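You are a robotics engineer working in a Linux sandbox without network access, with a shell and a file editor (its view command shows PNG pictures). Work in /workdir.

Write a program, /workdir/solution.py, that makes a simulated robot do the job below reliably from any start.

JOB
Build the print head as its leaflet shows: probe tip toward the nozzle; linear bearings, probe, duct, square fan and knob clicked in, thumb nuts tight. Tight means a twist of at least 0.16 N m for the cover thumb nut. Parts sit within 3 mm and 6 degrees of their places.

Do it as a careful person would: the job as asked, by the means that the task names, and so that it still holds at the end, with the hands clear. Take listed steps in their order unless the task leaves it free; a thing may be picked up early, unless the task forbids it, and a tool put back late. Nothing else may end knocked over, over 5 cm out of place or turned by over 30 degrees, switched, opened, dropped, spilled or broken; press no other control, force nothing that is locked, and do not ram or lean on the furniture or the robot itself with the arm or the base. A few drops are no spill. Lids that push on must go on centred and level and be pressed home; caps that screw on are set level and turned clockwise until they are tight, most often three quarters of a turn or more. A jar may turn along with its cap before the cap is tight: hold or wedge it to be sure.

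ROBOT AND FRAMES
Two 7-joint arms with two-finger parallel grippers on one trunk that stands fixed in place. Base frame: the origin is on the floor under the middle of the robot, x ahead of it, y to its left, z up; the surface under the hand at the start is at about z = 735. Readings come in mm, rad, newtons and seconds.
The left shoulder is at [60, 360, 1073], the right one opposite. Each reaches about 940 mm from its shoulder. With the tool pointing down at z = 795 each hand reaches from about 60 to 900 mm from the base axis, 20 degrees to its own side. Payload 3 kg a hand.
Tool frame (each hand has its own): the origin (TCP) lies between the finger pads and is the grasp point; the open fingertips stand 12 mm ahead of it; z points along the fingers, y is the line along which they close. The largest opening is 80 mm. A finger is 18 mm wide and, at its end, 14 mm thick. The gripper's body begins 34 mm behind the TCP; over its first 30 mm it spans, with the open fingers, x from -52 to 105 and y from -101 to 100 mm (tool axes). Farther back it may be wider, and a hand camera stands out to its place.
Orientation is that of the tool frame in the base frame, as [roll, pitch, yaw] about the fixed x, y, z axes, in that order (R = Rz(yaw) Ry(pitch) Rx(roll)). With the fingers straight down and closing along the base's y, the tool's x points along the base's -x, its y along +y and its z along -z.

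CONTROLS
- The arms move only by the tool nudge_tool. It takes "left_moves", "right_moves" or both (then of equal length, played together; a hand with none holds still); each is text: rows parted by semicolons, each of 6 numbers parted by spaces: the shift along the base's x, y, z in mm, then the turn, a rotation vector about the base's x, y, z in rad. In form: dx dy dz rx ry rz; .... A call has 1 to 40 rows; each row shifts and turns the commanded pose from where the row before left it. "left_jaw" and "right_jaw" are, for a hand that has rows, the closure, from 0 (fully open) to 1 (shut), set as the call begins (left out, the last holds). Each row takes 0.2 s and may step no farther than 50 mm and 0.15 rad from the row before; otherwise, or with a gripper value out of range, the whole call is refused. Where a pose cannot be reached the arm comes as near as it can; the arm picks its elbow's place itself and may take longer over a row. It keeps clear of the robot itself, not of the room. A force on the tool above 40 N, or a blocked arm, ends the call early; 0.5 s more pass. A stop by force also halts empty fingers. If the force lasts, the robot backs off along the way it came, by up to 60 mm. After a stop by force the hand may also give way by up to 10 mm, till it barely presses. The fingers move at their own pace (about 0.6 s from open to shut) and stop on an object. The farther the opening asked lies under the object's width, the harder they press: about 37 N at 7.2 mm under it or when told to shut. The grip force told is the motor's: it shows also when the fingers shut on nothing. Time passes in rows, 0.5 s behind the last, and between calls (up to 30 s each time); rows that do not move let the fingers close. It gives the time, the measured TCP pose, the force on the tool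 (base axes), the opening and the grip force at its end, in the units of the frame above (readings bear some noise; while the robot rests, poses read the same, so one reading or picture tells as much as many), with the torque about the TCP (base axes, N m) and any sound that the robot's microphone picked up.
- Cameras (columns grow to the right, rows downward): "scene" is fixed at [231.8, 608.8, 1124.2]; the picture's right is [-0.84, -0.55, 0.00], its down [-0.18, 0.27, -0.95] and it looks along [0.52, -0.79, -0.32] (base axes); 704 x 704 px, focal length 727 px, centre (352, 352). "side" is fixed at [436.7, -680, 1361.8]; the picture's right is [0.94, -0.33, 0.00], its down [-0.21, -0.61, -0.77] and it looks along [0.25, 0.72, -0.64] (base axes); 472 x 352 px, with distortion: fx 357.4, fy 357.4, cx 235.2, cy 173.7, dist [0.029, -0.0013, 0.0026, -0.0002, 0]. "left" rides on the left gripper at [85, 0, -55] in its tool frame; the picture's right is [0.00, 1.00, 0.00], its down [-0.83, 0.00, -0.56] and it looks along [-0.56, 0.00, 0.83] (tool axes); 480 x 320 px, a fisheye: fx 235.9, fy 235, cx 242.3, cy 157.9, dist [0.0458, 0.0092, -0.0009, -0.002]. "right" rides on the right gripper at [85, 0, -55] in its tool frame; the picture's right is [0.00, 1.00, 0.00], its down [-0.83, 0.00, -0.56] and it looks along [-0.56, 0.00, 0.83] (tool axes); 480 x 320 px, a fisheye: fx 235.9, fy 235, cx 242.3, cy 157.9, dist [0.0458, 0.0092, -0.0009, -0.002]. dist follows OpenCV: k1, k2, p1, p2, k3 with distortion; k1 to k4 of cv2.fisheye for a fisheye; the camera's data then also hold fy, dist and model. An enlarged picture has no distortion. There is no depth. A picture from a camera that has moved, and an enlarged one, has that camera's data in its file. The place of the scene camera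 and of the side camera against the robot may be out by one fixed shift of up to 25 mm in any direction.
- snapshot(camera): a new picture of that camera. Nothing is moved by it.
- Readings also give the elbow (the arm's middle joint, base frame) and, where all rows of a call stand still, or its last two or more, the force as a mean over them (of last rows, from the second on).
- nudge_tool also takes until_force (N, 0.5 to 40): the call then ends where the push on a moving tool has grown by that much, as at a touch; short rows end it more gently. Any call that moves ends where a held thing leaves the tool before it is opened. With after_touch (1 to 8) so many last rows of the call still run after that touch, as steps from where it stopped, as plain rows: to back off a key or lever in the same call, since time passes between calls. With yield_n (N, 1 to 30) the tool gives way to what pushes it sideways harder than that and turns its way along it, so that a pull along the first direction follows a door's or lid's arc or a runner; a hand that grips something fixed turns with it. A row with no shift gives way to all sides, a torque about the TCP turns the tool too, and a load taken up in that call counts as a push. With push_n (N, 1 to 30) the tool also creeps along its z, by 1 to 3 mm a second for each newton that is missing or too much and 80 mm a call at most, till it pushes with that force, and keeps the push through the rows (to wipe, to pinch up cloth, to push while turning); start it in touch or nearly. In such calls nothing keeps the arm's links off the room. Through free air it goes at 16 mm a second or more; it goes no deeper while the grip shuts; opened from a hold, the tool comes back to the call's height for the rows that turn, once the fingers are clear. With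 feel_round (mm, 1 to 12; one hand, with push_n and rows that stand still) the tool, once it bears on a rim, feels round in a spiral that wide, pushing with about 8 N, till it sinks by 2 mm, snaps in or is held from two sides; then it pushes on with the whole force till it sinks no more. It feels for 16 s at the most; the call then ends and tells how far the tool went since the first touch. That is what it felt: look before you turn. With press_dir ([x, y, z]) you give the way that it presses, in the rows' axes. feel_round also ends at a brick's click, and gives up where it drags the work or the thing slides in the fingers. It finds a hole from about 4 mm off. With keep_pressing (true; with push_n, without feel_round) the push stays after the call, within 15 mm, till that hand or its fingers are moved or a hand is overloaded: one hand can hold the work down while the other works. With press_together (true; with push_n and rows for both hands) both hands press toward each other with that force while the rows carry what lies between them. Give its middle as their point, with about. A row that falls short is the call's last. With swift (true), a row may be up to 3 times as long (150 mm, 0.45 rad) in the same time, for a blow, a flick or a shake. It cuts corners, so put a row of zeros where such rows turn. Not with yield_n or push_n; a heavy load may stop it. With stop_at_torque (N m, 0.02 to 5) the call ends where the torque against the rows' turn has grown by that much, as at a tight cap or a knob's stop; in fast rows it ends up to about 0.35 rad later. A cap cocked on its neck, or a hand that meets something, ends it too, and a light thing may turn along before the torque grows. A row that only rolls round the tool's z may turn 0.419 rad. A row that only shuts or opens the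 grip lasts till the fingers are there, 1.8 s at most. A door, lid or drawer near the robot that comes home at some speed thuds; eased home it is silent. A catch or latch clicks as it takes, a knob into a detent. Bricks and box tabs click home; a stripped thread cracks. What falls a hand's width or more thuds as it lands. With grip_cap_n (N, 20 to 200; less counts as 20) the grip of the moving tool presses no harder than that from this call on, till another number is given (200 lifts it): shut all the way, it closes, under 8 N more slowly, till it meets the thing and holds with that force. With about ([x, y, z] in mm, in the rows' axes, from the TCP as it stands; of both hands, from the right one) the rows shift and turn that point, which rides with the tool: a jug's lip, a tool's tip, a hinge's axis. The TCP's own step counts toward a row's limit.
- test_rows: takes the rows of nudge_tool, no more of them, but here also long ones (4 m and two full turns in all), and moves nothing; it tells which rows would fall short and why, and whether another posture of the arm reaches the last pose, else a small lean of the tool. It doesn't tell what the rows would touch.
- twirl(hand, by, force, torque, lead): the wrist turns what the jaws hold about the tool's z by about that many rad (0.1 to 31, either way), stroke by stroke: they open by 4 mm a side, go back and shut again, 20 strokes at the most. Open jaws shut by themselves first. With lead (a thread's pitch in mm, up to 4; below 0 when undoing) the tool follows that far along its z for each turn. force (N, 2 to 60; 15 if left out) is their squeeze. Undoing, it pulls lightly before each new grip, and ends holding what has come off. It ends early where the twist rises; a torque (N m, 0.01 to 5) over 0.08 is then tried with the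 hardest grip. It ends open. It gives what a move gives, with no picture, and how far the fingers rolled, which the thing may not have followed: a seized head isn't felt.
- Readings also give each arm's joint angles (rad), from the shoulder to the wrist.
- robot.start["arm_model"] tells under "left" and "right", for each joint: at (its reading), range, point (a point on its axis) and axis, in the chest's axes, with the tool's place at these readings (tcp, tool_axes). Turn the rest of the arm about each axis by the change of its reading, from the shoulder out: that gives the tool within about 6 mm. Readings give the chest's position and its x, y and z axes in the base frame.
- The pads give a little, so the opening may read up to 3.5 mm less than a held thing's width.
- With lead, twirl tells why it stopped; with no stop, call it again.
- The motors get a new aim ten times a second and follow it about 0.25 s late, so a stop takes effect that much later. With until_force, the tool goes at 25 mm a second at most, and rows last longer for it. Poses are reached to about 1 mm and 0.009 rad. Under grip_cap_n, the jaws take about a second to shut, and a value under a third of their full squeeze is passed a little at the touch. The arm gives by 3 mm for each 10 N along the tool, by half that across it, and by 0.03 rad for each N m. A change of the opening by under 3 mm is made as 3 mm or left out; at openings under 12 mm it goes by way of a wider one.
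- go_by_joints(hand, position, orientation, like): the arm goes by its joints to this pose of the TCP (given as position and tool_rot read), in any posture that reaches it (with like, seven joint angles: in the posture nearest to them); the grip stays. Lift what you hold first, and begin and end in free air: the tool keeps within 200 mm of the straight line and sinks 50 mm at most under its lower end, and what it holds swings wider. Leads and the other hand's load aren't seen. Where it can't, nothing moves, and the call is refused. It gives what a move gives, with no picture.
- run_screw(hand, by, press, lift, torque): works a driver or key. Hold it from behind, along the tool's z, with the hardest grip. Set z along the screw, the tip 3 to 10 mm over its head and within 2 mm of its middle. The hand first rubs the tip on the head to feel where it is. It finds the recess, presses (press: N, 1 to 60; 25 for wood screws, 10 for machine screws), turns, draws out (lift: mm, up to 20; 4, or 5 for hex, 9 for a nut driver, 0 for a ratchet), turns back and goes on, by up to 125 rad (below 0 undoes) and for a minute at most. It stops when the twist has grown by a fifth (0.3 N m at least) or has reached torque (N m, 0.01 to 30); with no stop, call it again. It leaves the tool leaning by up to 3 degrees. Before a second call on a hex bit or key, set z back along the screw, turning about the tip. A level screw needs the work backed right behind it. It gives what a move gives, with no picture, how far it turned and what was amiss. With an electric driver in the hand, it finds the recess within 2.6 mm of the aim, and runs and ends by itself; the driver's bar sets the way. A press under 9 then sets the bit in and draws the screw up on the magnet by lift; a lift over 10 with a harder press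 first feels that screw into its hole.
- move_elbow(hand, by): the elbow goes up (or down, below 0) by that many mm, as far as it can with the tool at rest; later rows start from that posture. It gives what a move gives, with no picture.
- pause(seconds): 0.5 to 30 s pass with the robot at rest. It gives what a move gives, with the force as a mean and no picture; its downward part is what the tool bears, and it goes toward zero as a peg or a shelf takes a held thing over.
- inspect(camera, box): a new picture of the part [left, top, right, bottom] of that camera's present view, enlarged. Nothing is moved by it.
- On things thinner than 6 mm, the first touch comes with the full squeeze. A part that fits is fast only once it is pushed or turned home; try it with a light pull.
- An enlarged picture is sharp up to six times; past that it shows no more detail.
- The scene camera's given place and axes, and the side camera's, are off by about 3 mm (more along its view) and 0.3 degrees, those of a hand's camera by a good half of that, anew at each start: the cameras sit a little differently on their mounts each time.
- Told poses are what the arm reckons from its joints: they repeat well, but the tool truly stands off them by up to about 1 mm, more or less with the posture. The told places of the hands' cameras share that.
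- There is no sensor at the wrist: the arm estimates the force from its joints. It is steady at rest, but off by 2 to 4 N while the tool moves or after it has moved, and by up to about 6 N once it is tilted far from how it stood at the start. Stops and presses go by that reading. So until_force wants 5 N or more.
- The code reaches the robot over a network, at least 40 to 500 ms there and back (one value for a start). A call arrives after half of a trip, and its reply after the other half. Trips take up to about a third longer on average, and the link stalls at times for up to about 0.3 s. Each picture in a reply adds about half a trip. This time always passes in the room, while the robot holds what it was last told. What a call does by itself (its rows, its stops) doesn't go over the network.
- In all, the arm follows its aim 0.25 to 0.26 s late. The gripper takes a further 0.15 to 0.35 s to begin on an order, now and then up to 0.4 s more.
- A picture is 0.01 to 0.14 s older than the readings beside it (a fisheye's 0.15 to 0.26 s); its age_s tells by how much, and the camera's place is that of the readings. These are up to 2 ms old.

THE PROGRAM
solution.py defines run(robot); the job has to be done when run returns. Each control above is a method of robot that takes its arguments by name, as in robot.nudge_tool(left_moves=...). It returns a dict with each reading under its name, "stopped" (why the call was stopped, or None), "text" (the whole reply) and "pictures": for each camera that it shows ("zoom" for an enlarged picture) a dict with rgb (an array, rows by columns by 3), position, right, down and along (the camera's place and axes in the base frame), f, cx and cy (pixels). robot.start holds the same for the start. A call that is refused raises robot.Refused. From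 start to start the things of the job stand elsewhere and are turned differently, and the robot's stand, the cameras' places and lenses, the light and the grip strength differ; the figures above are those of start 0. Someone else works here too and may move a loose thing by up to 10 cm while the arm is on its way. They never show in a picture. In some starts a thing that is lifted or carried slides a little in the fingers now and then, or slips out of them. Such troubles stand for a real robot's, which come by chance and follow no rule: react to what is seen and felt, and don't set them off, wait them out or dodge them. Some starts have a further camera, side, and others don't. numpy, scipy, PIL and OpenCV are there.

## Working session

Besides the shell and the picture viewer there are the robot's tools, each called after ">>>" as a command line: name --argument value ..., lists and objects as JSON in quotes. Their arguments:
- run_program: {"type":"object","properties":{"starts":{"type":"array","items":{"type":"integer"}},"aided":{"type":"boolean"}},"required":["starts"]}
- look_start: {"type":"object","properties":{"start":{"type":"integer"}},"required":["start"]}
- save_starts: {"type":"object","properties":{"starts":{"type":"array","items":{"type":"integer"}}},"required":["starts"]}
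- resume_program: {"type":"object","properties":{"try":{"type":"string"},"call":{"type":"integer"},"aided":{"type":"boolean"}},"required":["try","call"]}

Start 0 reads:
time_s: 0.0
left_position: [472.6, 221.4, 1081.7]
left_tool_rot: [-3.142, 0.0, -3.14]
left_force: [0.0, 0.0, 0.0]
left_moment: [0.0, 0.0, 0.0]
left_grip_width: 80.0
left_gripper_force: 0.0
left_joint angles: [0.166, -0.351, 0.147, 2.412, 0.058, 1.077, 0.278]
left_elbow: [26.9, 352.9, 1398.2]
right_position: [472.3, -233.5, 1057.4]
right_tool_rot: [3.141, 0.0, -3.141]
right_force: [0.0, 0.0, 0.0]
right_moment: [0.0, 0.0, 0.0]
right_grip_width: 80.0
right_gripper_force: 0.1
right_joint angles: [0.169, -0.337, 0.122, 2.466, 0.049, 1.012, 0.26]
right_elbow: [31.1, -355.0, 1398.1]
chest position: [0.0, 0.1, 1073.1]
chest axes: [[1.0, 0.0004, 0.0], [-0.0004, 1.0, 0.0], [0.0, 0.0, 1.0]]
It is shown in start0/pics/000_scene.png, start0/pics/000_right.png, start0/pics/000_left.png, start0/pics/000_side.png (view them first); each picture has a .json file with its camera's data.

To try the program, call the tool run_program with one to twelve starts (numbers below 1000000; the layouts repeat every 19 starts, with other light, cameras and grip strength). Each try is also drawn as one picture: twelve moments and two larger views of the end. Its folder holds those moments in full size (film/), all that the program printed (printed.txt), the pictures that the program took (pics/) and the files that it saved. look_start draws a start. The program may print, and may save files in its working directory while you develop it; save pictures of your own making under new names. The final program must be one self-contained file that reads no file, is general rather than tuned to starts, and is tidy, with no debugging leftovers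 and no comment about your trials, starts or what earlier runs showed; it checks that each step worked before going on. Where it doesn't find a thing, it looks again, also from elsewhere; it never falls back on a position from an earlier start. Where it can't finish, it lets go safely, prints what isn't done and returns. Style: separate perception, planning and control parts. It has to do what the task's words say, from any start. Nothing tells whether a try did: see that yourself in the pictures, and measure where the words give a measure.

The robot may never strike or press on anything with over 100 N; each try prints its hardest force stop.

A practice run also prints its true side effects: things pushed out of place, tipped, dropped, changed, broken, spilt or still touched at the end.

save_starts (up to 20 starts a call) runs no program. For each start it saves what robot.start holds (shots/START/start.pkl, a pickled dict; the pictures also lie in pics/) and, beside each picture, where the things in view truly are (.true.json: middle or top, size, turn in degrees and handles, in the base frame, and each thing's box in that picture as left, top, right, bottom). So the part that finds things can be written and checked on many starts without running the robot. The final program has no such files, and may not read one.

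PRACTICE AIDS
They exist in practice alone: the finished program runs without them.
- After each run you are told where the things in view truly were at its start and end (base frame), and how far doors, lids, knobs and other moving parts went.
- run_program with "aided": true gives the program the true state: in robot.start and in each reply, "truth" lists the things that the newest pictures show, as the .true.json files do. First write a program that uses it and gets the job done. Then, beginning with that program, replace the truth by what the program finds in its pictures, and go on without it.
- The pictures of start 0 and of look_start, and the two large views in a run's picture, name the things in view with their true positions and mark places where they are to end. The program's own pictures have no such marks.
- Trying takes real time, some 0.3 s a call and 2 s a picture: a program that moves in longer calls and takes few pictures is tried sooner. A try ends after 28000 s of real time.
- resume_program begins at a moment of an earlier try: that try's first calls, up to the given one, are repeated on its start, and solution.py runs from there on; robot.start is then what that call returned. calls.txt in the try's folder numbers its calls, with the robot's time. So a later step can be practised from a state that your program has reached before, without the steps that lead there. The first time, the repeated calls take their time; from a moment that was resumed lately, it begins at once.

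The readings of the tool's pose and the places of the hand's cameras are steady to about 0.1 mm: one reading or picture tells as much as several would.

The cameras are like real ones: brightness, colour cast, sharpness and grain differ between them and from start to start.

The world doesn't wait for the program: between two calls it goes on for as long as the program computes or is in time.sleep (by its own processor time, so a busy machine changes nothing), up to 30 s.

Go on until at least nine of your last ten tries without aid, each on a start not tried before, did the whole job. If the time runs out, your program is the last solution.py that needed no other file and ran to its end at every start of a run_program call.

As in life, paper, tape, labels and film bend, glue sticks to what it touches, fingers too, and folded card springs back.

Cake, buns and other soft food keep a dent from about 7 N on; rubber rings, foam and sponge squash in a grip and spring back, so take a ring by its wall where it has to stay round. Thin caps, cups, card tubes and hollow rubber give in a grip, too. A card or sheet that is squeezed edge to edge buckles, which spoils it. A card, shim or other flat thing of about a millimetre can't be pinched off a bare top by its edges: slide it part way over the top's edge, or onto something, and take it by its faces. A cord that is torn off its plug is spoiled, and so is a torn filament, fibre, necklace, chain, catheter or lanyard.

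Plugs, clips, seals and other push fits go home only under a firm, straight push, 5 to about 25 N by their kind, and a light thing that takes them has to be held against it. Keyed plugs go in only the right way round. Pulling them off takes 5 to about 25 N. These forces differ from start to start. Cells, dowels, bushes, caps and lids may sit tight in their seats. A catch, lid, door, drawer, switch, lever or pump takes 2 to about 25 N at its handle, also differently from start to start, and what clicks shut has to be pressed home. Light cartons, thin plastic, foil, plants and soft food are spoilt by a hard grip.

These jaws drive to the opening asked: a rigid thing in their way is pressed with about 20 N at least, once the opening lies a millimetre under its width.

```bash
cd /workdir; ls -laR . | head -60; nproc; free -g; python3 -V; python3 -c "import cv2, scipy, numpy; print(cv2.__version__, scipy.__version__, numpy.__version__)"
```

```text
.:
total 16
drwxr-xr-x  4 agent agent 4096 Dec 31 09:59 .
drwxr-xr-x 22 root  root  4096 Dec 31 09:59 ..
drwxr-xr-x  2 agent agent 4096 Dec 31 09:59 pics
drwxr-xr-x  3 agent agent 4096 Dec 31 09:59 start0

./pics:
total 8
drwxr-xr-x 2 agent agent 4096 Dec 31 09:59 .
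drwxr-xr-x 4 agent agent 4096 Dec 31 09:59 ..

./start0:
total 12
drwxr-xr-x 3 agent agent 4096 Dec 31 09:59 .
drwxr-xr-x 4 agent agent 4096 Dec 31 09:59 ..
drwxr-xr-x 2 agent agent 4096 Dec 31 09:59 pics

./start0/pics:
total 1468
drwxr-xr-x 2 agent agent   4096 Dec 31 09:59 .
drwxr-xr-x 3 agent agent   4096 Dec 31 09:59 ..
-rw-r--r-- 1 agent agent    266 Jan  1  1970 000_left.json
-rw-r--r-- 1 agent agent 219098 Jan  1  1970 000_left.png
-rw-r--r-- 1 agent agent    269 Jan  1  1970 000_right.json
-rw-r--r-- 1 agent agent 248591 Jan  1  1970 000_right.png
-rw-r--r-- 1 agent agent    194 Jan  1  1970 000_scene.json
-rw-r--r-- 1 agent agent 738552 Jan  1  1970 000_scene.png
-rw-r--r-- 1 agent agent    275 Jan  1  1970 000_side.json
-rw-r--r-- 1 agent agent 265452 Jan  1  1970 000_side.png
2
               total        used        free      shared  buff/cache   available
Mem:               3           0           3           0           0           3
Swap:              0           0           0
Python 3.13.15
4.12.0 1.16.1 2.3.5
```

View /workdir/start0/pics/000_scene.png

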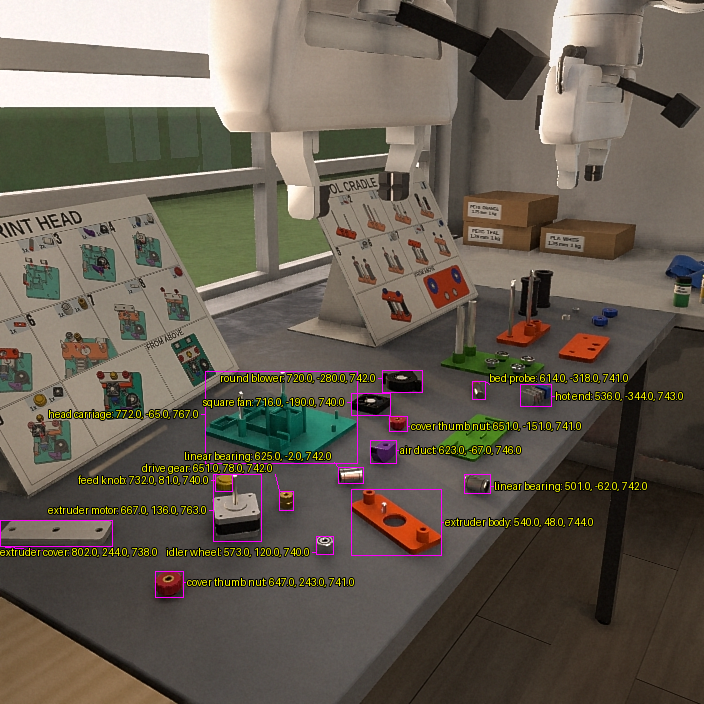

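View /workdir/start0/pics/000_right.png

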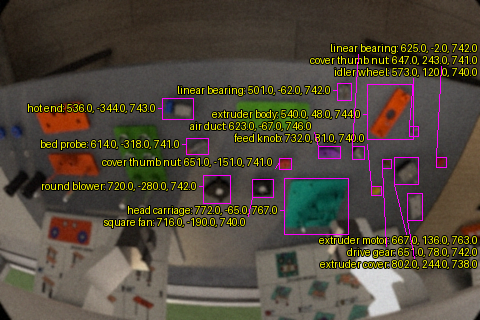

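View /workdir/start0/pics/000_left.png

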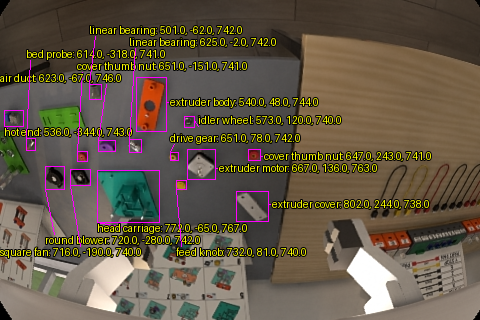

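View /workdir/start0/pics/000_side.png

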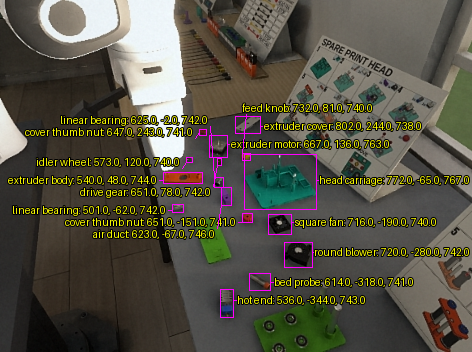

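>>> save_starts --starts '[0,1,2,3,4,5,6,7,8,9,10,11,12,13,14,15,16,17,18]'

```text
shots/0: start.pkl, pics/000_scene.true.json, pics/000_right.true.json, pics/000_left.true.json, pics/000_side.true.json
shots/1: start.pkl, pics/000_scene.true.json, pics/000_right.true.json, pics/000_left.true.json, pics/000_side.true.json
shots/2: start.pkl, pics/000_scene.true.json, pics/000_right.true.json, pics/000_left.true.json, pics/000_side.true.json
shots/3: start.pkl, pics/000_scene.true.json, pics/000_right.true.json, pics/000_left.true.json, pics/000_side.true.json
shots/4: start.pkl, pics/000_scene.true.json, pics/000_right.true.json, pics/000_left.true.json, pics/000_side.true.json
shots/5: start.pkl, pics/000_scene.true.json, pics/000_right.true.json, pics/000_left.true.json, pics/000_side.true.json
shots/6: start.pkl, pics/000_scene.true.json, pics/000_right.true.json, pics/000_left.true.json, pics/000_side.true.json
shots/7: start.pkl, pics/000_scene.true.json, pics/000_right.true.json, pics/000_left.true.json, pics/000_side.true.json
shots/8: start.pkl, pics/000_scene.true.json, pics/000_right.true.json, pics/000_left.true.json, pics/000_side.true.json
shots/9: start.pkl, pics/000_scene.true.json, pics/000_right.true.json, pics/000_left.true.json, pics/000_side.true.json
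shots/10: start.pkl, pics/000_scene.true.json, pics/000_right.true.json, pics/000_left.true.json, pics/000_side.true.json
shots/11: start.pkl, pics/000_scene.true.json, pics/000_right.true.json, pics/000_left.true.json, pics/000_side.true.json
shots/12: start.pkl, pics/000_scene.true.json, pics/000_right.true.json, pics/000_left.true.json, pics/000_side.true.json
shots/13: start.pkl, pics/000_scene.true.json, pics/000_right.true.json, pics/000_left.true.json, pics/000_side.true.json
shots/14: start.pkl, pics/000_scene.true.json, pics/000_right.true.json, pics/000_left.true.json, pics/000_side.true.json
shots/15: start.pkl, pics/000_scene.true.json, pics/000_right.true.json, pics/000_left.true.json, pics/000_side.true.json
shots/16: start.pkl, pics/000_scene.true.json, pics/000_right.true.json, pics/000_left.true.json, pics/000_side.true.json
shots/17: start.pkl, pics/000_scene.true.json, pics/000_right.true.json, pics/000_left.true.json, pics/000_side.true.json
shots/18: start.pkl, pics/000_scene.true.json, pics/000_right.true.json, pics/000_left.true.json, pics/000_side.true.json
```

```bash
cd /workdir; cat start0/pics/*.json; ls -R shots | head -40; pip list 2>/dev/null
```

```text
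{"position": [386.9, 221.4, 1136.1], "right": [-0.0025, 1.0, -0.0], "down": [0.8275, 0.002, 0.5616], "along": [0.5616, 0.0014, -0.8275], "f": 235.9, "cx": 242.3, "cy": 157.9, "fy": 235.0, "dist": [0.0458, 0.0092, -0.0009, -0.002], "model": "fisheye", "age_s": 0.181}{"position": [386.2, -233.8, 1113.3], "right": [-0.0008, 1.0, 0.001], "down": [0.8274, 0.0002, 0.5616], "along": [0.5616, 0.0012, -0.8274], "f": 235.9, "cx": 242.3, "cy": 157.9, "fy": 235.0, "dist": [0.0458, 0.0092, -0.0009, -0.002], "model": "fisheye", "age_s": 0.197}{"position": [231.8, 608.8, 1124.2], "right": [-0.8354, -0.5496, 0.0], "down": [-0.1781, 0.2707, -0.946], "along": [0.52, -0.7903, -0.3241], "f": 726.9, "cx": 352.0, "cy": 352.0, "age_s": 0.117}{"position": [436.7, -680.0, 1361.8], "right": [0.9445, -0.3287, 0.0], "down": [-0.2115, -0.6079, -0.7653], "along": [0.2515, 0.7228, -0.6437], "f": 357.4, "cx": 235.2, "cy": 173.7, "fy": 357.4, "dist": [0.029, -0.0013, 0.0026, -0.0002, 0], "model": "radial", "age_s": 0.125}shots:
0
1
10
11
12
13
14
15
16
17
18
2
3
4
5
6
7
8
9

shots/0:
pics
start.pkl

shots/0/pics:
000_left.json
000_left.png
000_left.true.json
000_right.json
000_right.png
000_right.true.json
000_scene.json
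000_scene.png
000_scene.true.json
000_side.json
000_side.png
000_side.true.json

shots/1:
```

```bash
cd /workdir; mkdir -p dev; cat > dev/ov.py <<'E'
import json,glob,pickle,numpy as np
for s in range(19):
    T={}
    for f in glob.glob(f'shots/{s}/pics/*.true.json'):
        for t in json.load(open(f))['things']:
            T[(t['name'],tuple(t['centre']))]=t
    st=pickle.load(open(f'shots/{s}/start.pkl','rb'))
    print('==',s,st['left_position'],st['right_position'],st['chest position'],st['chest axes'][0],len(T))
    print('; '.join(f"{k[0]} {k[1][0]:.0f},{k[1][1]:.0f} y{t['yaw']:.0f} z{t['foot_top_z'][0]:.0f}"+(f" t{t['tilt']}" if t['tilt'] else '') for k,t in sorted(T.items())))
E
python3 dev/ov.py
```

```text
== 0 [472.6, 221.4, 1081.7] [472.3, -233.5, 1057.4] [0.0, 0.1, 1073.1] [1.0, 0.0004, 0.0] 16
air duct 623,-67 y-85 z735; bed probe 614,-318 y33 z735; cover thumb nut 647,243 y88 z735; cover thumb nut 651,-151 y43 z735; drive gear 651,78 y97 z735; extruder body 540,48 y159 z735; extruder cover 802,244 y32 z735; extruder motor 667,136 y-132 z735; feed knob 732,81 y45 z735; head carriage 772,-65 y-89 z735; hot end 536,-344 y-14 z735; idler wheel 573,120 y176 z735; linear bearing 501,-62 y-1 z735; linear bearing 625,-2 y-132 z735; round blower 720,-280 y45 z735; square fan 716,-190 y3 z735
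== 1 [551.8, 237.3, 1016.8] [488.3, -176.1, 1053.8] [-0.1, 0.0, 1073.0] [1.0, 0.0004, 0.0] 16
air duct 624,-124 y-65 z735; bed probe 570,-300 y-56 z735; cover thumb nut 436,-54 y-180 z735; cover thumb nut 528,-123 y-118 z735; drive gear 675,-88 y-151 z735; extruder body 725,222 y79 z735; extruder cover 444,239 y77 z735; extruder motor 562,244 y95 z735; feed knob 619,186 y-78 z735; head carriage 554,3 y-166 z735; hot end 683,86 y16 z735; idler wheel 401,45 y-19 z735; linear bearing 591,125 y124 z735; linear bearing 741,3 y92 z735; round blower 636,-209 y-4 z735; square fan 737,-208 y-74 z735
== 2 [406.0, 59.0, 1070.2] [517.1, -342.6, 996.6] [0.1, -0.0, 1073.1] [1.0, 0.0004, 0.0] 16
air duct 544,-256 y-65 z735; bed probe 630,-282 y-83 z735; cover thumb nut 430,-48 y96 z735; cover thumb nut 568,10 y116 z735; drive gear 416,71 y-76 z735; extruder body 601,177 y67 z735; extruder cover 442,149 y80 z735; extruder motor 720,-14 y89 z735; feed knob 487,-50 y-3 z735; head carriage 598,-91 y-89 z735; hot end 629,-227 y47 z735; idler wheel 504,12 y134 z735; linear bearing 397,-392 y20 z735; linear bearing 397,-183 y70 z734 t76; round blower 588,-426 y-90 z735; square fan 743,-259 y139 z735
== 3 [589.9, 254.8, 1007.0] [569.3, -295.3, 1049.3] [0.0, 0.0, 1072.8] [1.0, 0.0004, 0.0] 16
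air duct 488,-207 y-70 z735; bed probe 511,-343 y-164 z735; cover thumb nut 369,-69 y-125 z735; cover thumb nut 391,206 y53 z735; drive gear 461,212 y27 z735; extruder body 643,238 y-82 z735; extruder cover 527,197 y119 z735; extruder motor 706,107 y159 z735; feed knob 396,-123 y-140 z735; head carriage 512,-9 y-9 z735; hot end 676,18 y-3 z735; idler wheel 550,-150 y-160 z735; linear bearing 387,63 y145 z735; linear bearing 627,-106 y-108 z735; round blower 611,-307 y-21 z735; square fan 696,-165 y27 z735
== 4 [579.6, 193.8, 1009.0] [579.2, -221.4, 995.1] [-0.2, -0.1, 1073.1] [1.0, 0.0, 0.0] 16
air duct 444,-146 y-62 z735; bed probe 341,-84 y-109 z735; cover thumb nut 603,77 y120 z735; cover thumb nut 607,188 y125 z735; drive gear 561,123 y178 z735; extruder body 516,261 y164 z735; extruder cover 378,221 y-46 z735; extruder motor 507,171 y69 z735; feed knob 362,-314 y47 z735; head carriage 484,-4 y-93 z735; hot end 622,-9 y104 z735; idler wheel 354,19 y5 z735; linear bearing 298,-254 y-5 z735; linear bearing 303,30 y-54 z735; round blower 583,-195 y97 z735; square fan 504,-288 y157 z735
== 5 [509.0, 170.1, 1032.9] [553.6, -214.0, 1061.2] [0.0, -0.1, 1072.9] [1.0, 0.0004, 0.0] 16
air duct 501,-114 y-70 z735; bed probe 507,-196 y-177 z735; cover thumb nut 388,160 y94 z735; cover thumb nut 395,36 y-117 z735; drive gear 367,-10 y65 z735; extruder body 535,238 y107 z735; extruder cover 412,294 y-60 z735; extruder motor 629,269 y138 z735; feed knob 347,132 y97 z735; head carriage 542,83 y-99 z735; hot end 507,-46 y53 z735; idler wheel 641,-26 y-12 z735; linear bearing 335,-60 y-25 z735; linear bearing 634,-142 y70 z735; round blower 615,-79 y-83 z735; square fan 560,-235 y172 z735
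== 6 [467.0, 233.2, 1046.7] [566.9, -291.7, 985.8] [-0.0, -0.1, 1072.9] [1.0, 0.0, 0.0] 16
air duct 460,-72 y-89 z735; bed probe 675,-294 y-29 z735; cover thumb nut 455,192 y-27 z735; cover thumb nut 589,296 y49 z735; drive gear 387,139 y-90 z735; extruder body 502,293 y95 z735; extruder cover 632,158 y-28 z735; extruder motor 401,284 y152 z735; feed knob 359,63 y175 z735; head carriage 596,-30 y108 z735; hot end 752,-239 y37 z735; idler wheel 434,78 y5 z735; linear bearing 456,130 y24 z735; linear bearing 536,85 y81 z735; round blower 383,-22 y-102 z735; square fan 500,-246 y-70 z735
== 7 [510.0, 80.7, 987.3] [466.0, -378.3, 1011.4] [-0.2, -0.0, 1073.0] [1.0, 0.0, 0.0] 16
air duct 334,-147 y-111 z735; bed probe 304,-56 y1 z735; cover thumb nut 346,105 y-29 z735; cover thumb nut 601,-53 y171 z735; drive gear 654,-25 y-126 z735; extruder body 700,138 y-121 z735; extruder cover 423,143 y-48 z735; extruder motor 641,35 y63 z735; feed knob 476,-142 y-179 z735; head carriage 479,-29 y5 z735; hot end 447,-417 y6 z735; idler wheel 596,-259 y-28 z735; linear bearing 282,-345 y88 z735; linear bearing 432,-361 y177 z735; round blower 441,-291 y-79 z735; square fan 513,-217 y-54 z735
== 8 [597.6, 187.3, 1029.3] [584.5, -280.9, 1018.3] [-0.2, 0.1, 1072.9] [1.0, 0.0004, 0.0] 16
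air duct 476,-186 y-88 z735; bed probe 285,-154 y125 z735; cover thumb nut 382,-79 y166 z735; cover thumb nut 448,268 y119 z735; drive gear 377,263 y9 z735; extruder body 530,231 y-141 z735; extruder cover 332,-5 y-38 z735; extruder motor 667,165 y-27 z735; feed knob 298,-215 y-56 z735; head carriage 492,32 y6 z735; hot end 575,-181 y-165 z735; idler wheel 411,171 y147 z735; linear bearing 474,-346 y147 z735; linear bearing 676,-121 y143 z735; round blower 550,-296 y45 z735; square fan 389,-324 y-143 z735
== 9 [621.2, 16.2, 992.2] [423.1, -340.7, 1003.1] [-0.0, -0.2, 1072.9] [1.0, 0.0004, 0.0] 16
air duct 431,-178 y-101 z735; bed probe 497,-256 y70 z735; cover thumb nut 380,74 y-1 z735; cover thumb nut 460,-339 y-127 z735; drive gear 477,113 y-135 z735; extruder body 603,153 y6 z735; extruder cover 398,189 y-121 z735; extruder motor 644,-148 y-85 z735; feed knob 327,145 y-30 z735; head carriage 530,-11 y-66 z735; hot end 496,-177 y18 z735; idler wheel 483,165 y-141 z735; linear bearing 298,-92 y50 z735; linear bearing 392,-395 y-106 z735; round blower 526,-320 y64 z735; square fan 585,-222 y178 z735
== 10 [553.1, 71.5, 976.6] [523.6, -431.8, 1073.2] [-0.1, 0.2, 1073.0] [1.0, 0.0004, 0.0] 16
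air duct 470,-238 y-82 z735; bed probe 356,-197 y-54 z735; cover thumb nut 378,139 y141 z735; cover thumb nut 451,162 y138 z735; drive gear 387,-77 y-4 z735; extruder body 415,64 y-20 z735; extruder cover 600,56 y-165 z735; extruder motor 593,-244 y-173 z735; feed knob 665,-123 y81 z735; head carriage 521,-99 y-93 z735; hot end 489,-355 y-166 z735; idler wheel 674,-8 y165 z735; linear bearing 355,-110 y-97 z735; linear bearing 554,-434 y-16 z735; round blower 415,-419 y-69 z735; square fan 675,-297 y151 z735
== 11 [534.0, 369.5, 977.4] [521.8, -80.9, 1021.2] [0.1, 0.0, 1073.0] [1.0, 0.0, 0.0] 16
air duct 494,3 y-98 z735; bed probe 434,47 y31 z735; cover thumb nut 361,195 y147 z735; cover thumb nut 444,117 y26 z735; drive gear 376,311 y-165 z735; extruder body 559,268 y-100 z735; extruder cover 461,268 y172 z735; extruder motor 451,347 y-152 z735; feed knob 418,205 y37 z735; head carriage 605,83 y-1 z735; hot end 511,-93 y179 z735; idler wheel 653,258 y-170 z735; linear bearing 339,265 y-164 z735; linear bearing 369,11 y-121 z735; round blower 370,110 y-166 z735; square fan 443,-197 y5 z735
== 12 [529.8, 161.5, 1060.2] [629.9, -294.2, 992.8] [0.1, -0.1, 1073.0] [1.0, 0.0004, 0.0] 16
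air duct 531,-143 y-126 z735; bed probe 435,-283 y0 z735; cover thumb nut 468,136 y12 z735; cover thumb nut 488,48 y-114 z735; drive gear 481,196 y107 z735; extruder body 617,229 y42 z735; extruder cover 453,267 y139 z735; extruder motor 736,175 y72 z735; feed knob 561,113 y35 z735; head carriage 600,11 y-91 z735; hot end 593,-157 y134 z735; idler wheel 406,39 y-50 z735; linear bearing 652,-279 y-4 z735; linear bearing 667,-160 y-144 z735; round blower 571,-255 y144 z735; square fan 741,-46 y173 z735
== 13 [546.5, 208.8, 1061.1] [485.6, -212.5, 994.9] [-0.0, -0.0, 1073.0] [1.0, 0.0, 0.0] 16
air duct 632,-157 y-68 z735; bed probe 648,-332 y-137 z735; cover thumb nut 559,71 y-149 z735; cover thumb nut 619,110 y-48 z735; drive gear 599,287 y95 z735; extruder body 822,227 y171 z735; extruder cover 541,167 y-170 z735; extruder motor 657,243 y-165 z735; feed knob 485,97 y-116 z735; head carriage 779,-14 y-126 z735; hot end 711,142 y165 z735; idler wheel 557,295 y-87 z735; linear bearing 560,-79 y-100 z735; linear bearing 693,-297 y77 z735; round blower 674,-235 y-24 z735; square fan 633,-51 y-117 z735
== 14 [608.9, 233.0, 993.1] [543.5, -316.0, 1060.2] [-0.2, 0.1, 1073.0] [1.0, 0.0, 0.0] 16
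air duct 424,-28 y-126 z735; bed probe 683,-270 y-43 z735; cover thumb nut 435,-142 y-179 z735; cover thumb nut 532,123 y-81 z735; drive gear 347,142 y32 z735; extruder body 621,179 y11 z735; extruder cover 377,248 y119 z735; extruder motor 515,274 y-41 z735; feed knob 494,-128 y-161 z735; head carriage 553,-1 y85 z735; hot end 641,-149 y-20 z735; idler wheel 480,154 y11 z735; linear bearing 402,26 y-70 z735; linear bearing 497,-172 y16 z735; round blower 563,-296 y146 z735; square fan 414,97 y-163 z735
== 15 [596.0, 134.0, 999.3] [509.5, -382.2, 1048.8] [-0.2, 0.3, 1072.9] [1.0, 0.0004, 0.0] 16
air duct 466,-162 y-89 z735; bed probe 525,-100 y-127 z735; cover thumb nut 355,142 y-33 z735; cover thumb nut 384,54 y63 z735; drive gear 372,5 y87 z735; extruder body 564,188 y170 z735; extruder cover 369,228 y8 z735; extruder motor 466,241 y-61 z735; feed knob 703,24 y-157 z735; head carriage 521,14 y-87 z735; hot end 548,-202 y-22 z735; idler wheel 405,116 y-88 z735; linear bearing 381,-304 y100 z735; linear bearing 523,132 y18 z735; round blower 575,-316 y136 z735; square fan 614,-198 y-112 z735
== 16 [578.2, 353.9, 1016.4] [644.2, -128.9, 978.0] [0.0, 0.0, 1073.1] [1.0, 0.0, 0.0] 16
air duct 475,-95 y-119 z735; bed probe 477,-225 y-173 z735; cover thumb nut 380,93 y-159 z735; cover thumb nut 398,148 y112 z735; drive gear 371,233 y88 z735; extruder body 609,273 y59 z735; extruder cover 479,299 y-124 z735; extruder motor 672,74 y18 z735; feed knob 503,201 y-4 z735; head carriage 527,85 y-101 z735; hot end 619,-58 y-49 z735; idler wheel 385,326 y3 z735; linear bearing 416,192 y-75 z735; linear bearing 522,-106 y58 z735; round blower 570,-247 y-70 z735; square fan 630,-163 y-151 z735
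== 17 [478.0, 214.0, 1053.2] [527.3, -189.5, 1033.2] [0.2, 0.1, 1072.9] [1.0, 0.0, 0.0] 16
air duct 464,-109 y-99 z735; bed probe 338,-185 y-63 z735; cover thumb nut 399,128 y99 z735; cover thumb nut 680,8 y-173 z735; drive gear 604,117 y90 z735; extruder body 614,207 y-76 z735; extruder cover 398,240 y103 z735; extruder motor 395,-52 y-25 z735; feed knob 462,-302 y-1 z735; head carriage 531,10 y-106 z735; hot end 700,67 y72 z735; idler wheel 621,-181 y31 z735; linear bearing 454,125 y56 z735; linear bearing 574,-248 y36 z735; round blower 539,-168 y-116 z735; square fan 524,-330 y-59 z735
== 18 [538.0, 302.5, 1020.7] [507.7, -175.9, 980.4] [0.0, -0.2, 1073.1] [1.0, 0.0004, 0.0] 16
air duct 539,-41 y-98 z735; bed probe 594,-111 y-11 z735; cover thumb nut 475,86 y116 z735; cover thumb nut 516,277 y13 z735; drive gear 501,-22 y-118 z735; extruder body 455,172 y50 z735; extruder cover 358,131 y113 z735; extruder motor 388,284 y46 z735; feed knob 491,-79 y-122 z735; head carriage 626,69 y93 z735; hot end 687,233 y-66 z735; idler wheel 348,209 y65 z735; linear bearing 629,-202 y-92 z735; linear bearing 644,-155 y-103 z735; round blower 746,-170 y62 z735; square fan 442,-13 y90 z735
```

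```bash
cd /workdir; python3 -c "
from PIL import Image
import numpy as np
W=Image.new('RGB',(472*4,352*3))
for i in range(12):
    W.paste(Image.open(f'shots/{i}/pics/000_side.png'),((i%4)*472,(i//4)*352))
W.save('pics/ov_side.png')
W=Image.new('RGB',(704*3,704*2))
for i in range(6):
    W.paste(Image.open(f'shots/{i}/pics/000_scene.png'),((i%3)*704,(i//3)*704))
W.save('pics/ov_scene.png')
"
```

```text
(no output)
```

View /workdir/pics/ov_side.png

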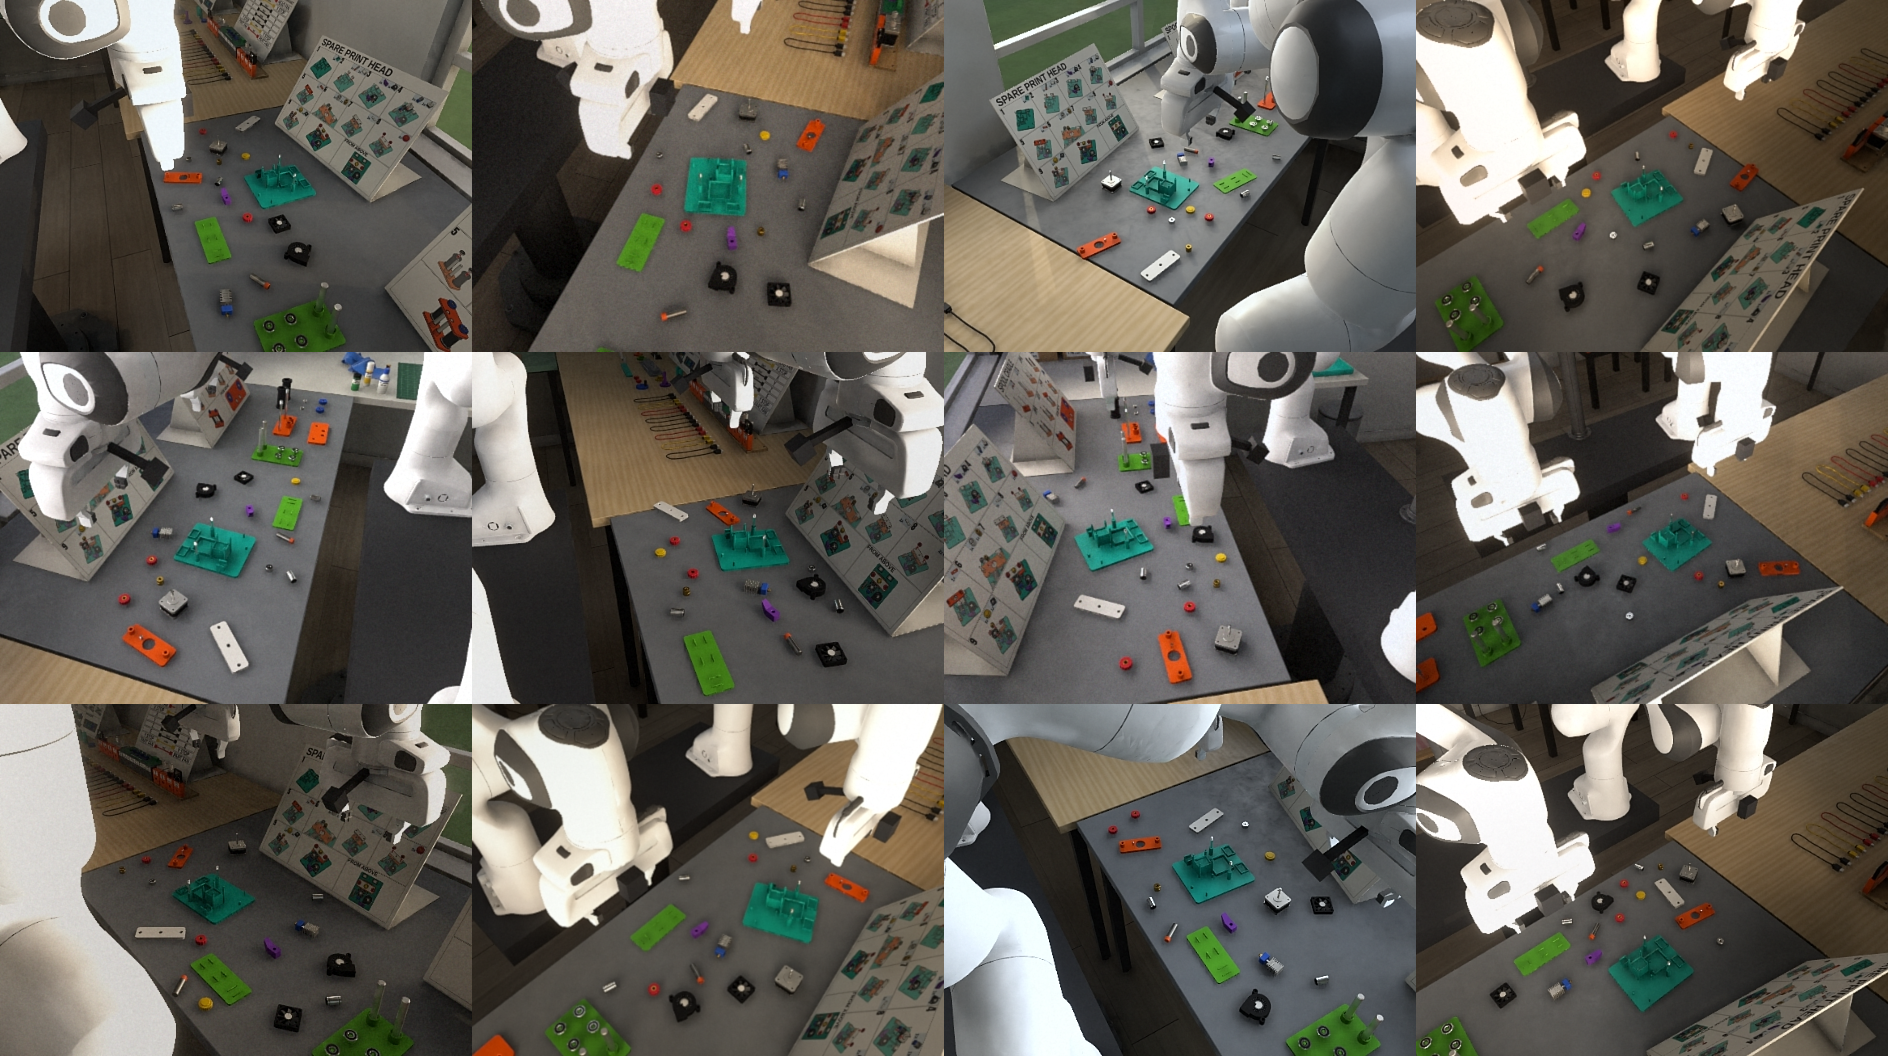

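View /workdir/pics/ov_scene.png

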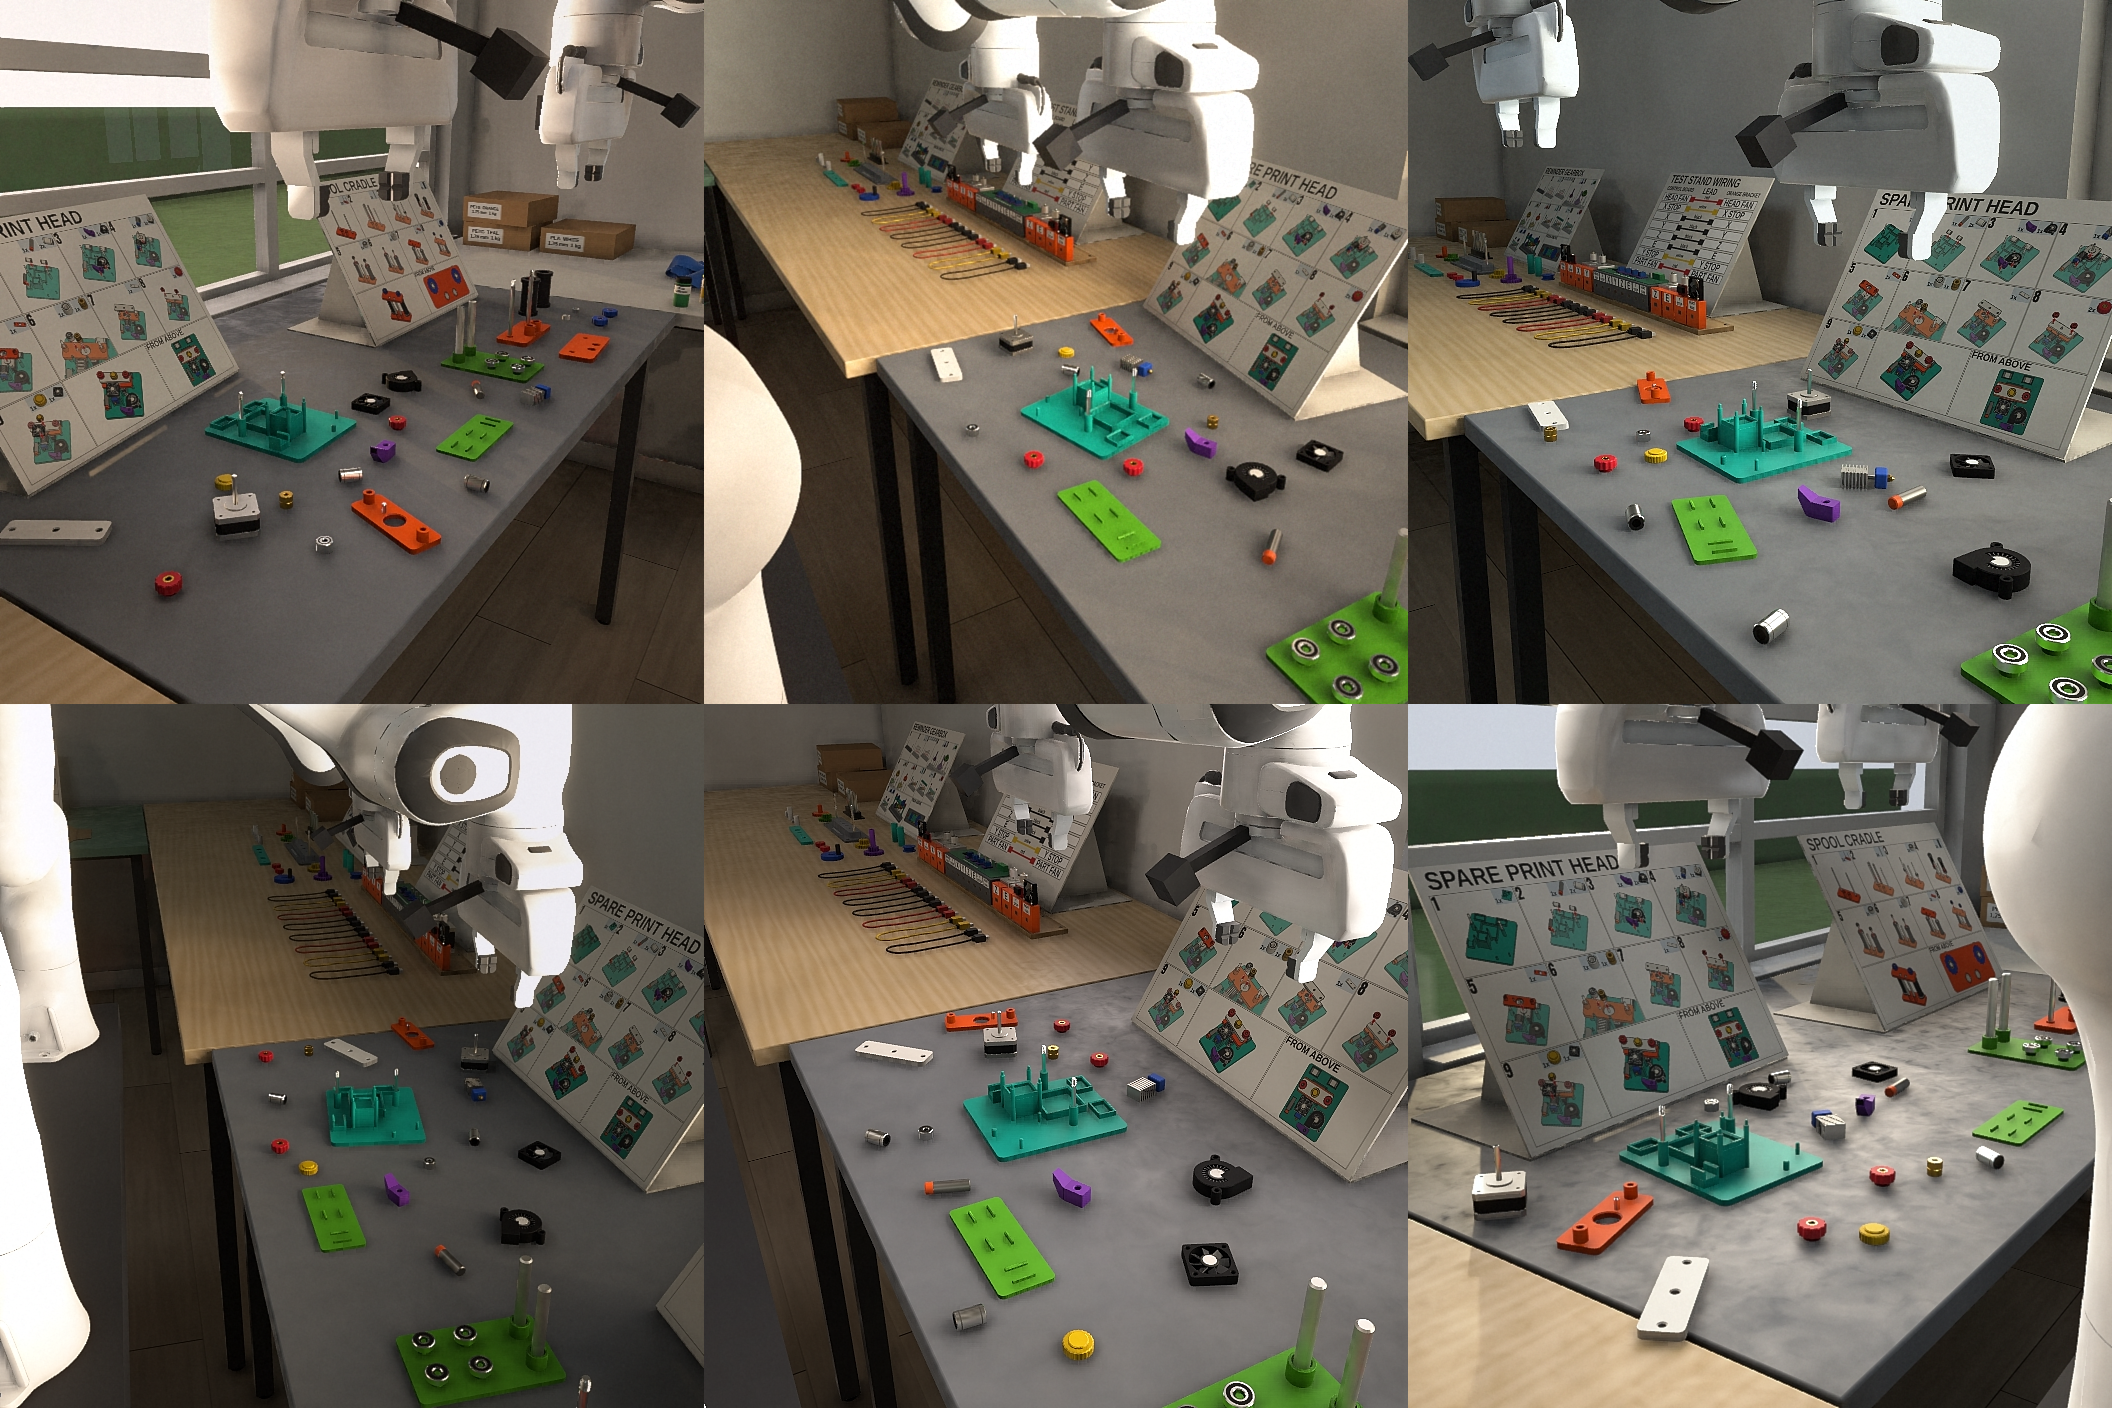

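```bash
cd /workdir; cat > dev/base.py <<'E'
import numpy as np, cv2, pickle, time
from scipy.spatial.transform import Rotation as Rot
def rpy(r): return Rot.from_euler('xyz', r).as_matrix()
def down(yaw=0.0, pitch=0.0):
    R0=np.array([[-1,0,0],[0,1,0],[0,0,-1.]])
    return Rot.from_euler('z',yaw).as_matrix()@R0@Rot.from_euler('y',pitch).as_matrix()
class Arm:
    def __init__(s,robot,side):
        s.r=robot; s.side=side; s.upd(robot.start); s.cp=s.p.copy(); s.cR=s.R.copy()
    def upd(s,o):
        s.o=o; s.p=np.array(o[s.side+'_position'],float); s.R=rpy(o[s.side+'_tool_rot']); return o
    def go(s,p,R=None,jaw=None,step=45,**kw):
        R=s.cR if R is None else R
        d=np.array(p,float)-s.cp; w=Rot.from_matrix(R@s.cR.T).as_rotvec()
        n=int(max(1,np.ceil(np.linalg.norm(d)/step),np.ceil(np.linalg.norm(w)/0.14)))
        rows=';'.join([' '.join('%.4f'%v for v in [*(d/n),*(w/n)])]*n)
        a={s.side+'_moves':rows}
        if jaw is not None: a[s.side+'_jaw']=jaw
        o=s.r.nudge_tool(**a,**kw); s.cp=np.array(p,float); s.cR=R
        return s.upd(o)
E
cat dev/base.py > solution.py; cat >> solution.py <<'E'
def run(robot):
    print([m for m in dir(robot) if not m.startswith('_')])
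    print(robot.start.keys())
    print(robot.start.get('truth'))
    L=Arm(robot,'left')
    t=time.time()
    o=L.go([560,20,960],down(0,0.0)); print(o['text'], o.keys(), o['pictures'].keys(), time.time()-t)
    t=time.time()
    o=robot.snapshot(camera='left'); print(o['text'], o.keys(), time.time()-t)
    o=L.go([600,20,930],down(0,-0.35)); print(o['text'])
    o=robot.snapshot(camera='left')
    t=time.time()
    o=robot.inspect(camera='left',box=[120,40,360,280]); print(o['text'], {k:(v if k!='rgb' else v.shape) for k,v in o['pictures']['zoom'].items()}, time.time()-t)
    o=robot.inspect(camera='left',box=[0,0,480,320]); print(o['text'], {k:(v if k!='rgb' else v.shape) for k,v in o['pictures']['zoom'].items()}, time.time()-t)
    o=robot.inspect(camera='left',box=[200,120,280,200]); print(o['text'], {k:(v if k!='rgb' else v.shape) for k,v in o['pictures']['zoom'].items()}, time.time()-t)
    o=robot.inspect(camera='scene',box=[430,190,704,490]); print(o['text'], {k:(v if k!='rgb' else v.shape) for k,v in o['pictures']['zoom'].items()}, time.time()-t)
E
```

```text
(no output)
```

>>> run_program --starts '[4]' --aided true

```text
start 4: the program ran to its end; ended at 6 s after 8 calls; force stops 0; side effects: none; picture: runs/002_start4/film.png
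truly, at the start (base frame, mm): head carriage middle [484.0, -4.0, 767.0], turned -93.0 degrees; extruder motor middle [507.0, 171.0, 763.0], turned 69.0 degrees; extruder body middle [516.0, 261.0, 744.0], turned 164.0 degrees; drive gear middle [561.0, 123.0, 742.0], turned 178.0 degrees; idler wheel middle [354.0, 19.0, 740.0], turned 5.0 degrees; extruder cover middle [378.0, 221.0, 738.0], turned -46.0 degrees; hot end middle [622.0, -9.0, 743.0], turned 104.0 degrees; round blower middle [583.0, -195.0, 742.0], turned 97.0 degrees; cover thumb nut middle [607.0, 188.0, 741.0], turned 125.0 degrees; cover thumb nut middle [603.0, 77.0, 741.0], turned 120.0 degrees; feed knob middle [362.0, -314.0, 740.0], turned 47.0 degrees; square fan middle [504.0, -288.0, 740.0], turned 157.0 degrees; air duct middle [444.0, -146.0, 746.0], turned -62.0 degrees; bed probe middle [341.0, -84.0, 741.0], turned -109.0 degrees; linear bearing middle [298.0, -254.0, 742.0], turned -5.0 degrees; linear bearing middle [303.0, 30.0, 742.0], turned -54.0 degrees
truly, at the end (base frame, mm): head carriage middle [484.0, -4.0, 767.0], turned -93.0 degrees; extruder motor middle [507.0, 171.0, 763.0], turned 69.0 degrees; extruder body middle [516.0, 261.0, 744.0], turned 164.0 degrees; drive gear middle [561.0, 123.0, 742.0], turned 178.0 degrees; idler wheel middle [354.0, 19.0, 740.0], turned 5.0 degrees; extruder cover middle [378.0, 221.0, 738.0], turned -46.0 degrees; hot end middle [622.0, -9.0, 743.0], turned 104.0 degrees; round blower middle [583.0, -195.0, 742.0], turned 97.0 degrees; cover thumb nut middle [607.0, 188.0, 741.0], turned 125.0 degrees; cover thumb nut middle [603.0, 77.0, 741.0], turned 120.0 degrees; feed knob middle [362.0, -314.0, 740.0], turned 47.0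 degrees; square fan middle [504.0, -288.0, 740.0], turned 157.0 degrees; air duct middle [444.0, -146.0, 746.0], turned -62.0 degrees; bed probe middle [341.0, -84.0, 741.0], turned -109.0 degrees; linear bearing middle [298.0, -254.0, 742.0], turned -5.0 degrees; linear bearing middle [303.0, 30.0, 742.0], turned -54.0 degrees
force', 'left_moment', 'left_grip_width', 'left_gripper_force', 'left_joint angles', 'left_elbow', 'right_position', 'right_tool_rot', 'right_force', 'right_moment', 'right_grip_width', 'right_gripper_force', 'right_joint angles', 'right_elbow', "left joints allow a turn about the tool's z of", 'chest position', 'chest axes', 'truth', 'pictures']) dict_keys([]) 1.2378034591674805
taken dict_keys(['stopped', 'text', 'taken', 'truth', 'pictures']) 1.0094523429870605
time_s: 3.6
left_position: [600.0, 20.1, 929.8]
left_tool_rot: [-3.138, 0.353, -3.138]
left_force: [-2.5, -2.8, 0.9]
left_moment: [0.21, -0.03, 0.08]
left_grip_width: 80.0
left_gripper_force: 0.0
left_joint angles: [0.527, 0.347, 0.044, 2.08, -0.464, 0.456, 0.96]
left_elbow: [218.0, 264.0, 1342.0]
right_position: [579.2, -221.2, 995.2]
right_tool_rot: [3.14, 0.002, 3.14]
right_force: [0.8, 0.6, 0.7]
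right_moment: [-0.16, 0.25, 0.06]
right_grip_width: 80.0
right_gripper_force: 0.0
right_joint angles: [0.178, 0.059, 0.084, 2.204, -0.005, 0.876, 0.265]
right_elbow: [158.1, -335.0, 1383.9]
left joints allow a turn about the tool's z of: [4.887, -2.094]
chest position: [-0.2, 0.1, 1073.1]
chest axes: [[1.0, 0.0, 0.0], [0.0, 1.0, -0.0002], [0.0, 0.0002, 1.0]]
1.69 times; it has an f, cx and cy of its own {'position': array([500.5,  18.8, 951.7]), 'right': array([-0.0011,  1.    , -0.0048]), 'down': array([0.5805, 0.0045, 0.8143]), 'along': array([ 0.8143, -0.0018, -0.5805]), 'f': 397.9, 'cx': 245.2, 'cy': 234.9, 'age_s': 0.183, 'rgb': (480, 480, 3)} 0.9877705574035645
0.47 times; it has an f, cx and cy of its own {'position': array([500.5,  18.8, 951.7]), 'right': array([-0.0012,  1.    , -0.0048]), 'down': array([0.5805, 0.0045, 0.8143]), 'along': array([ 0.8143, -0.0018, -0.5805]), 'f': 111.9, 'cx': 239.8, 'cy': 239.8, 'age_s': 0.175, 'rgb': (480, 480, 3)} 2.005941390991211
5.87 times; it has an f, cx and cy of its own {'position': array([500.5,  18.8, 951.7]), 'right': array([-0.0012,  1.    , -0.0047]), 'down': array([0.5805, 0.0045, 0.8142]), 'along': array([ 0.8143, -0.0018, -0.5805]), 'f': 1385.8, 'cx': 254.0, 'cy': 227.0, 'age_s': 0.179, 'rgb': (480, 480, 3)} 2.8873329162597656
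2.35 times; it has an f, cx and cy of its own {'position': array([ 142.5, -684.9, 1206.5]), 'right': array([ 0.8892, -0.4574,  0.    ]), 'down': array([-0.2156, -0.4191, -0.882 ]), 'along': array([ 0.4034,  0.7843, -0.4713]), 'f': 1863.9, 'cx': -122.0, 'cy': 380.2, 'age_s': 0.077, 'rgb': (704, 704, 3)} 4.248739242553711
```

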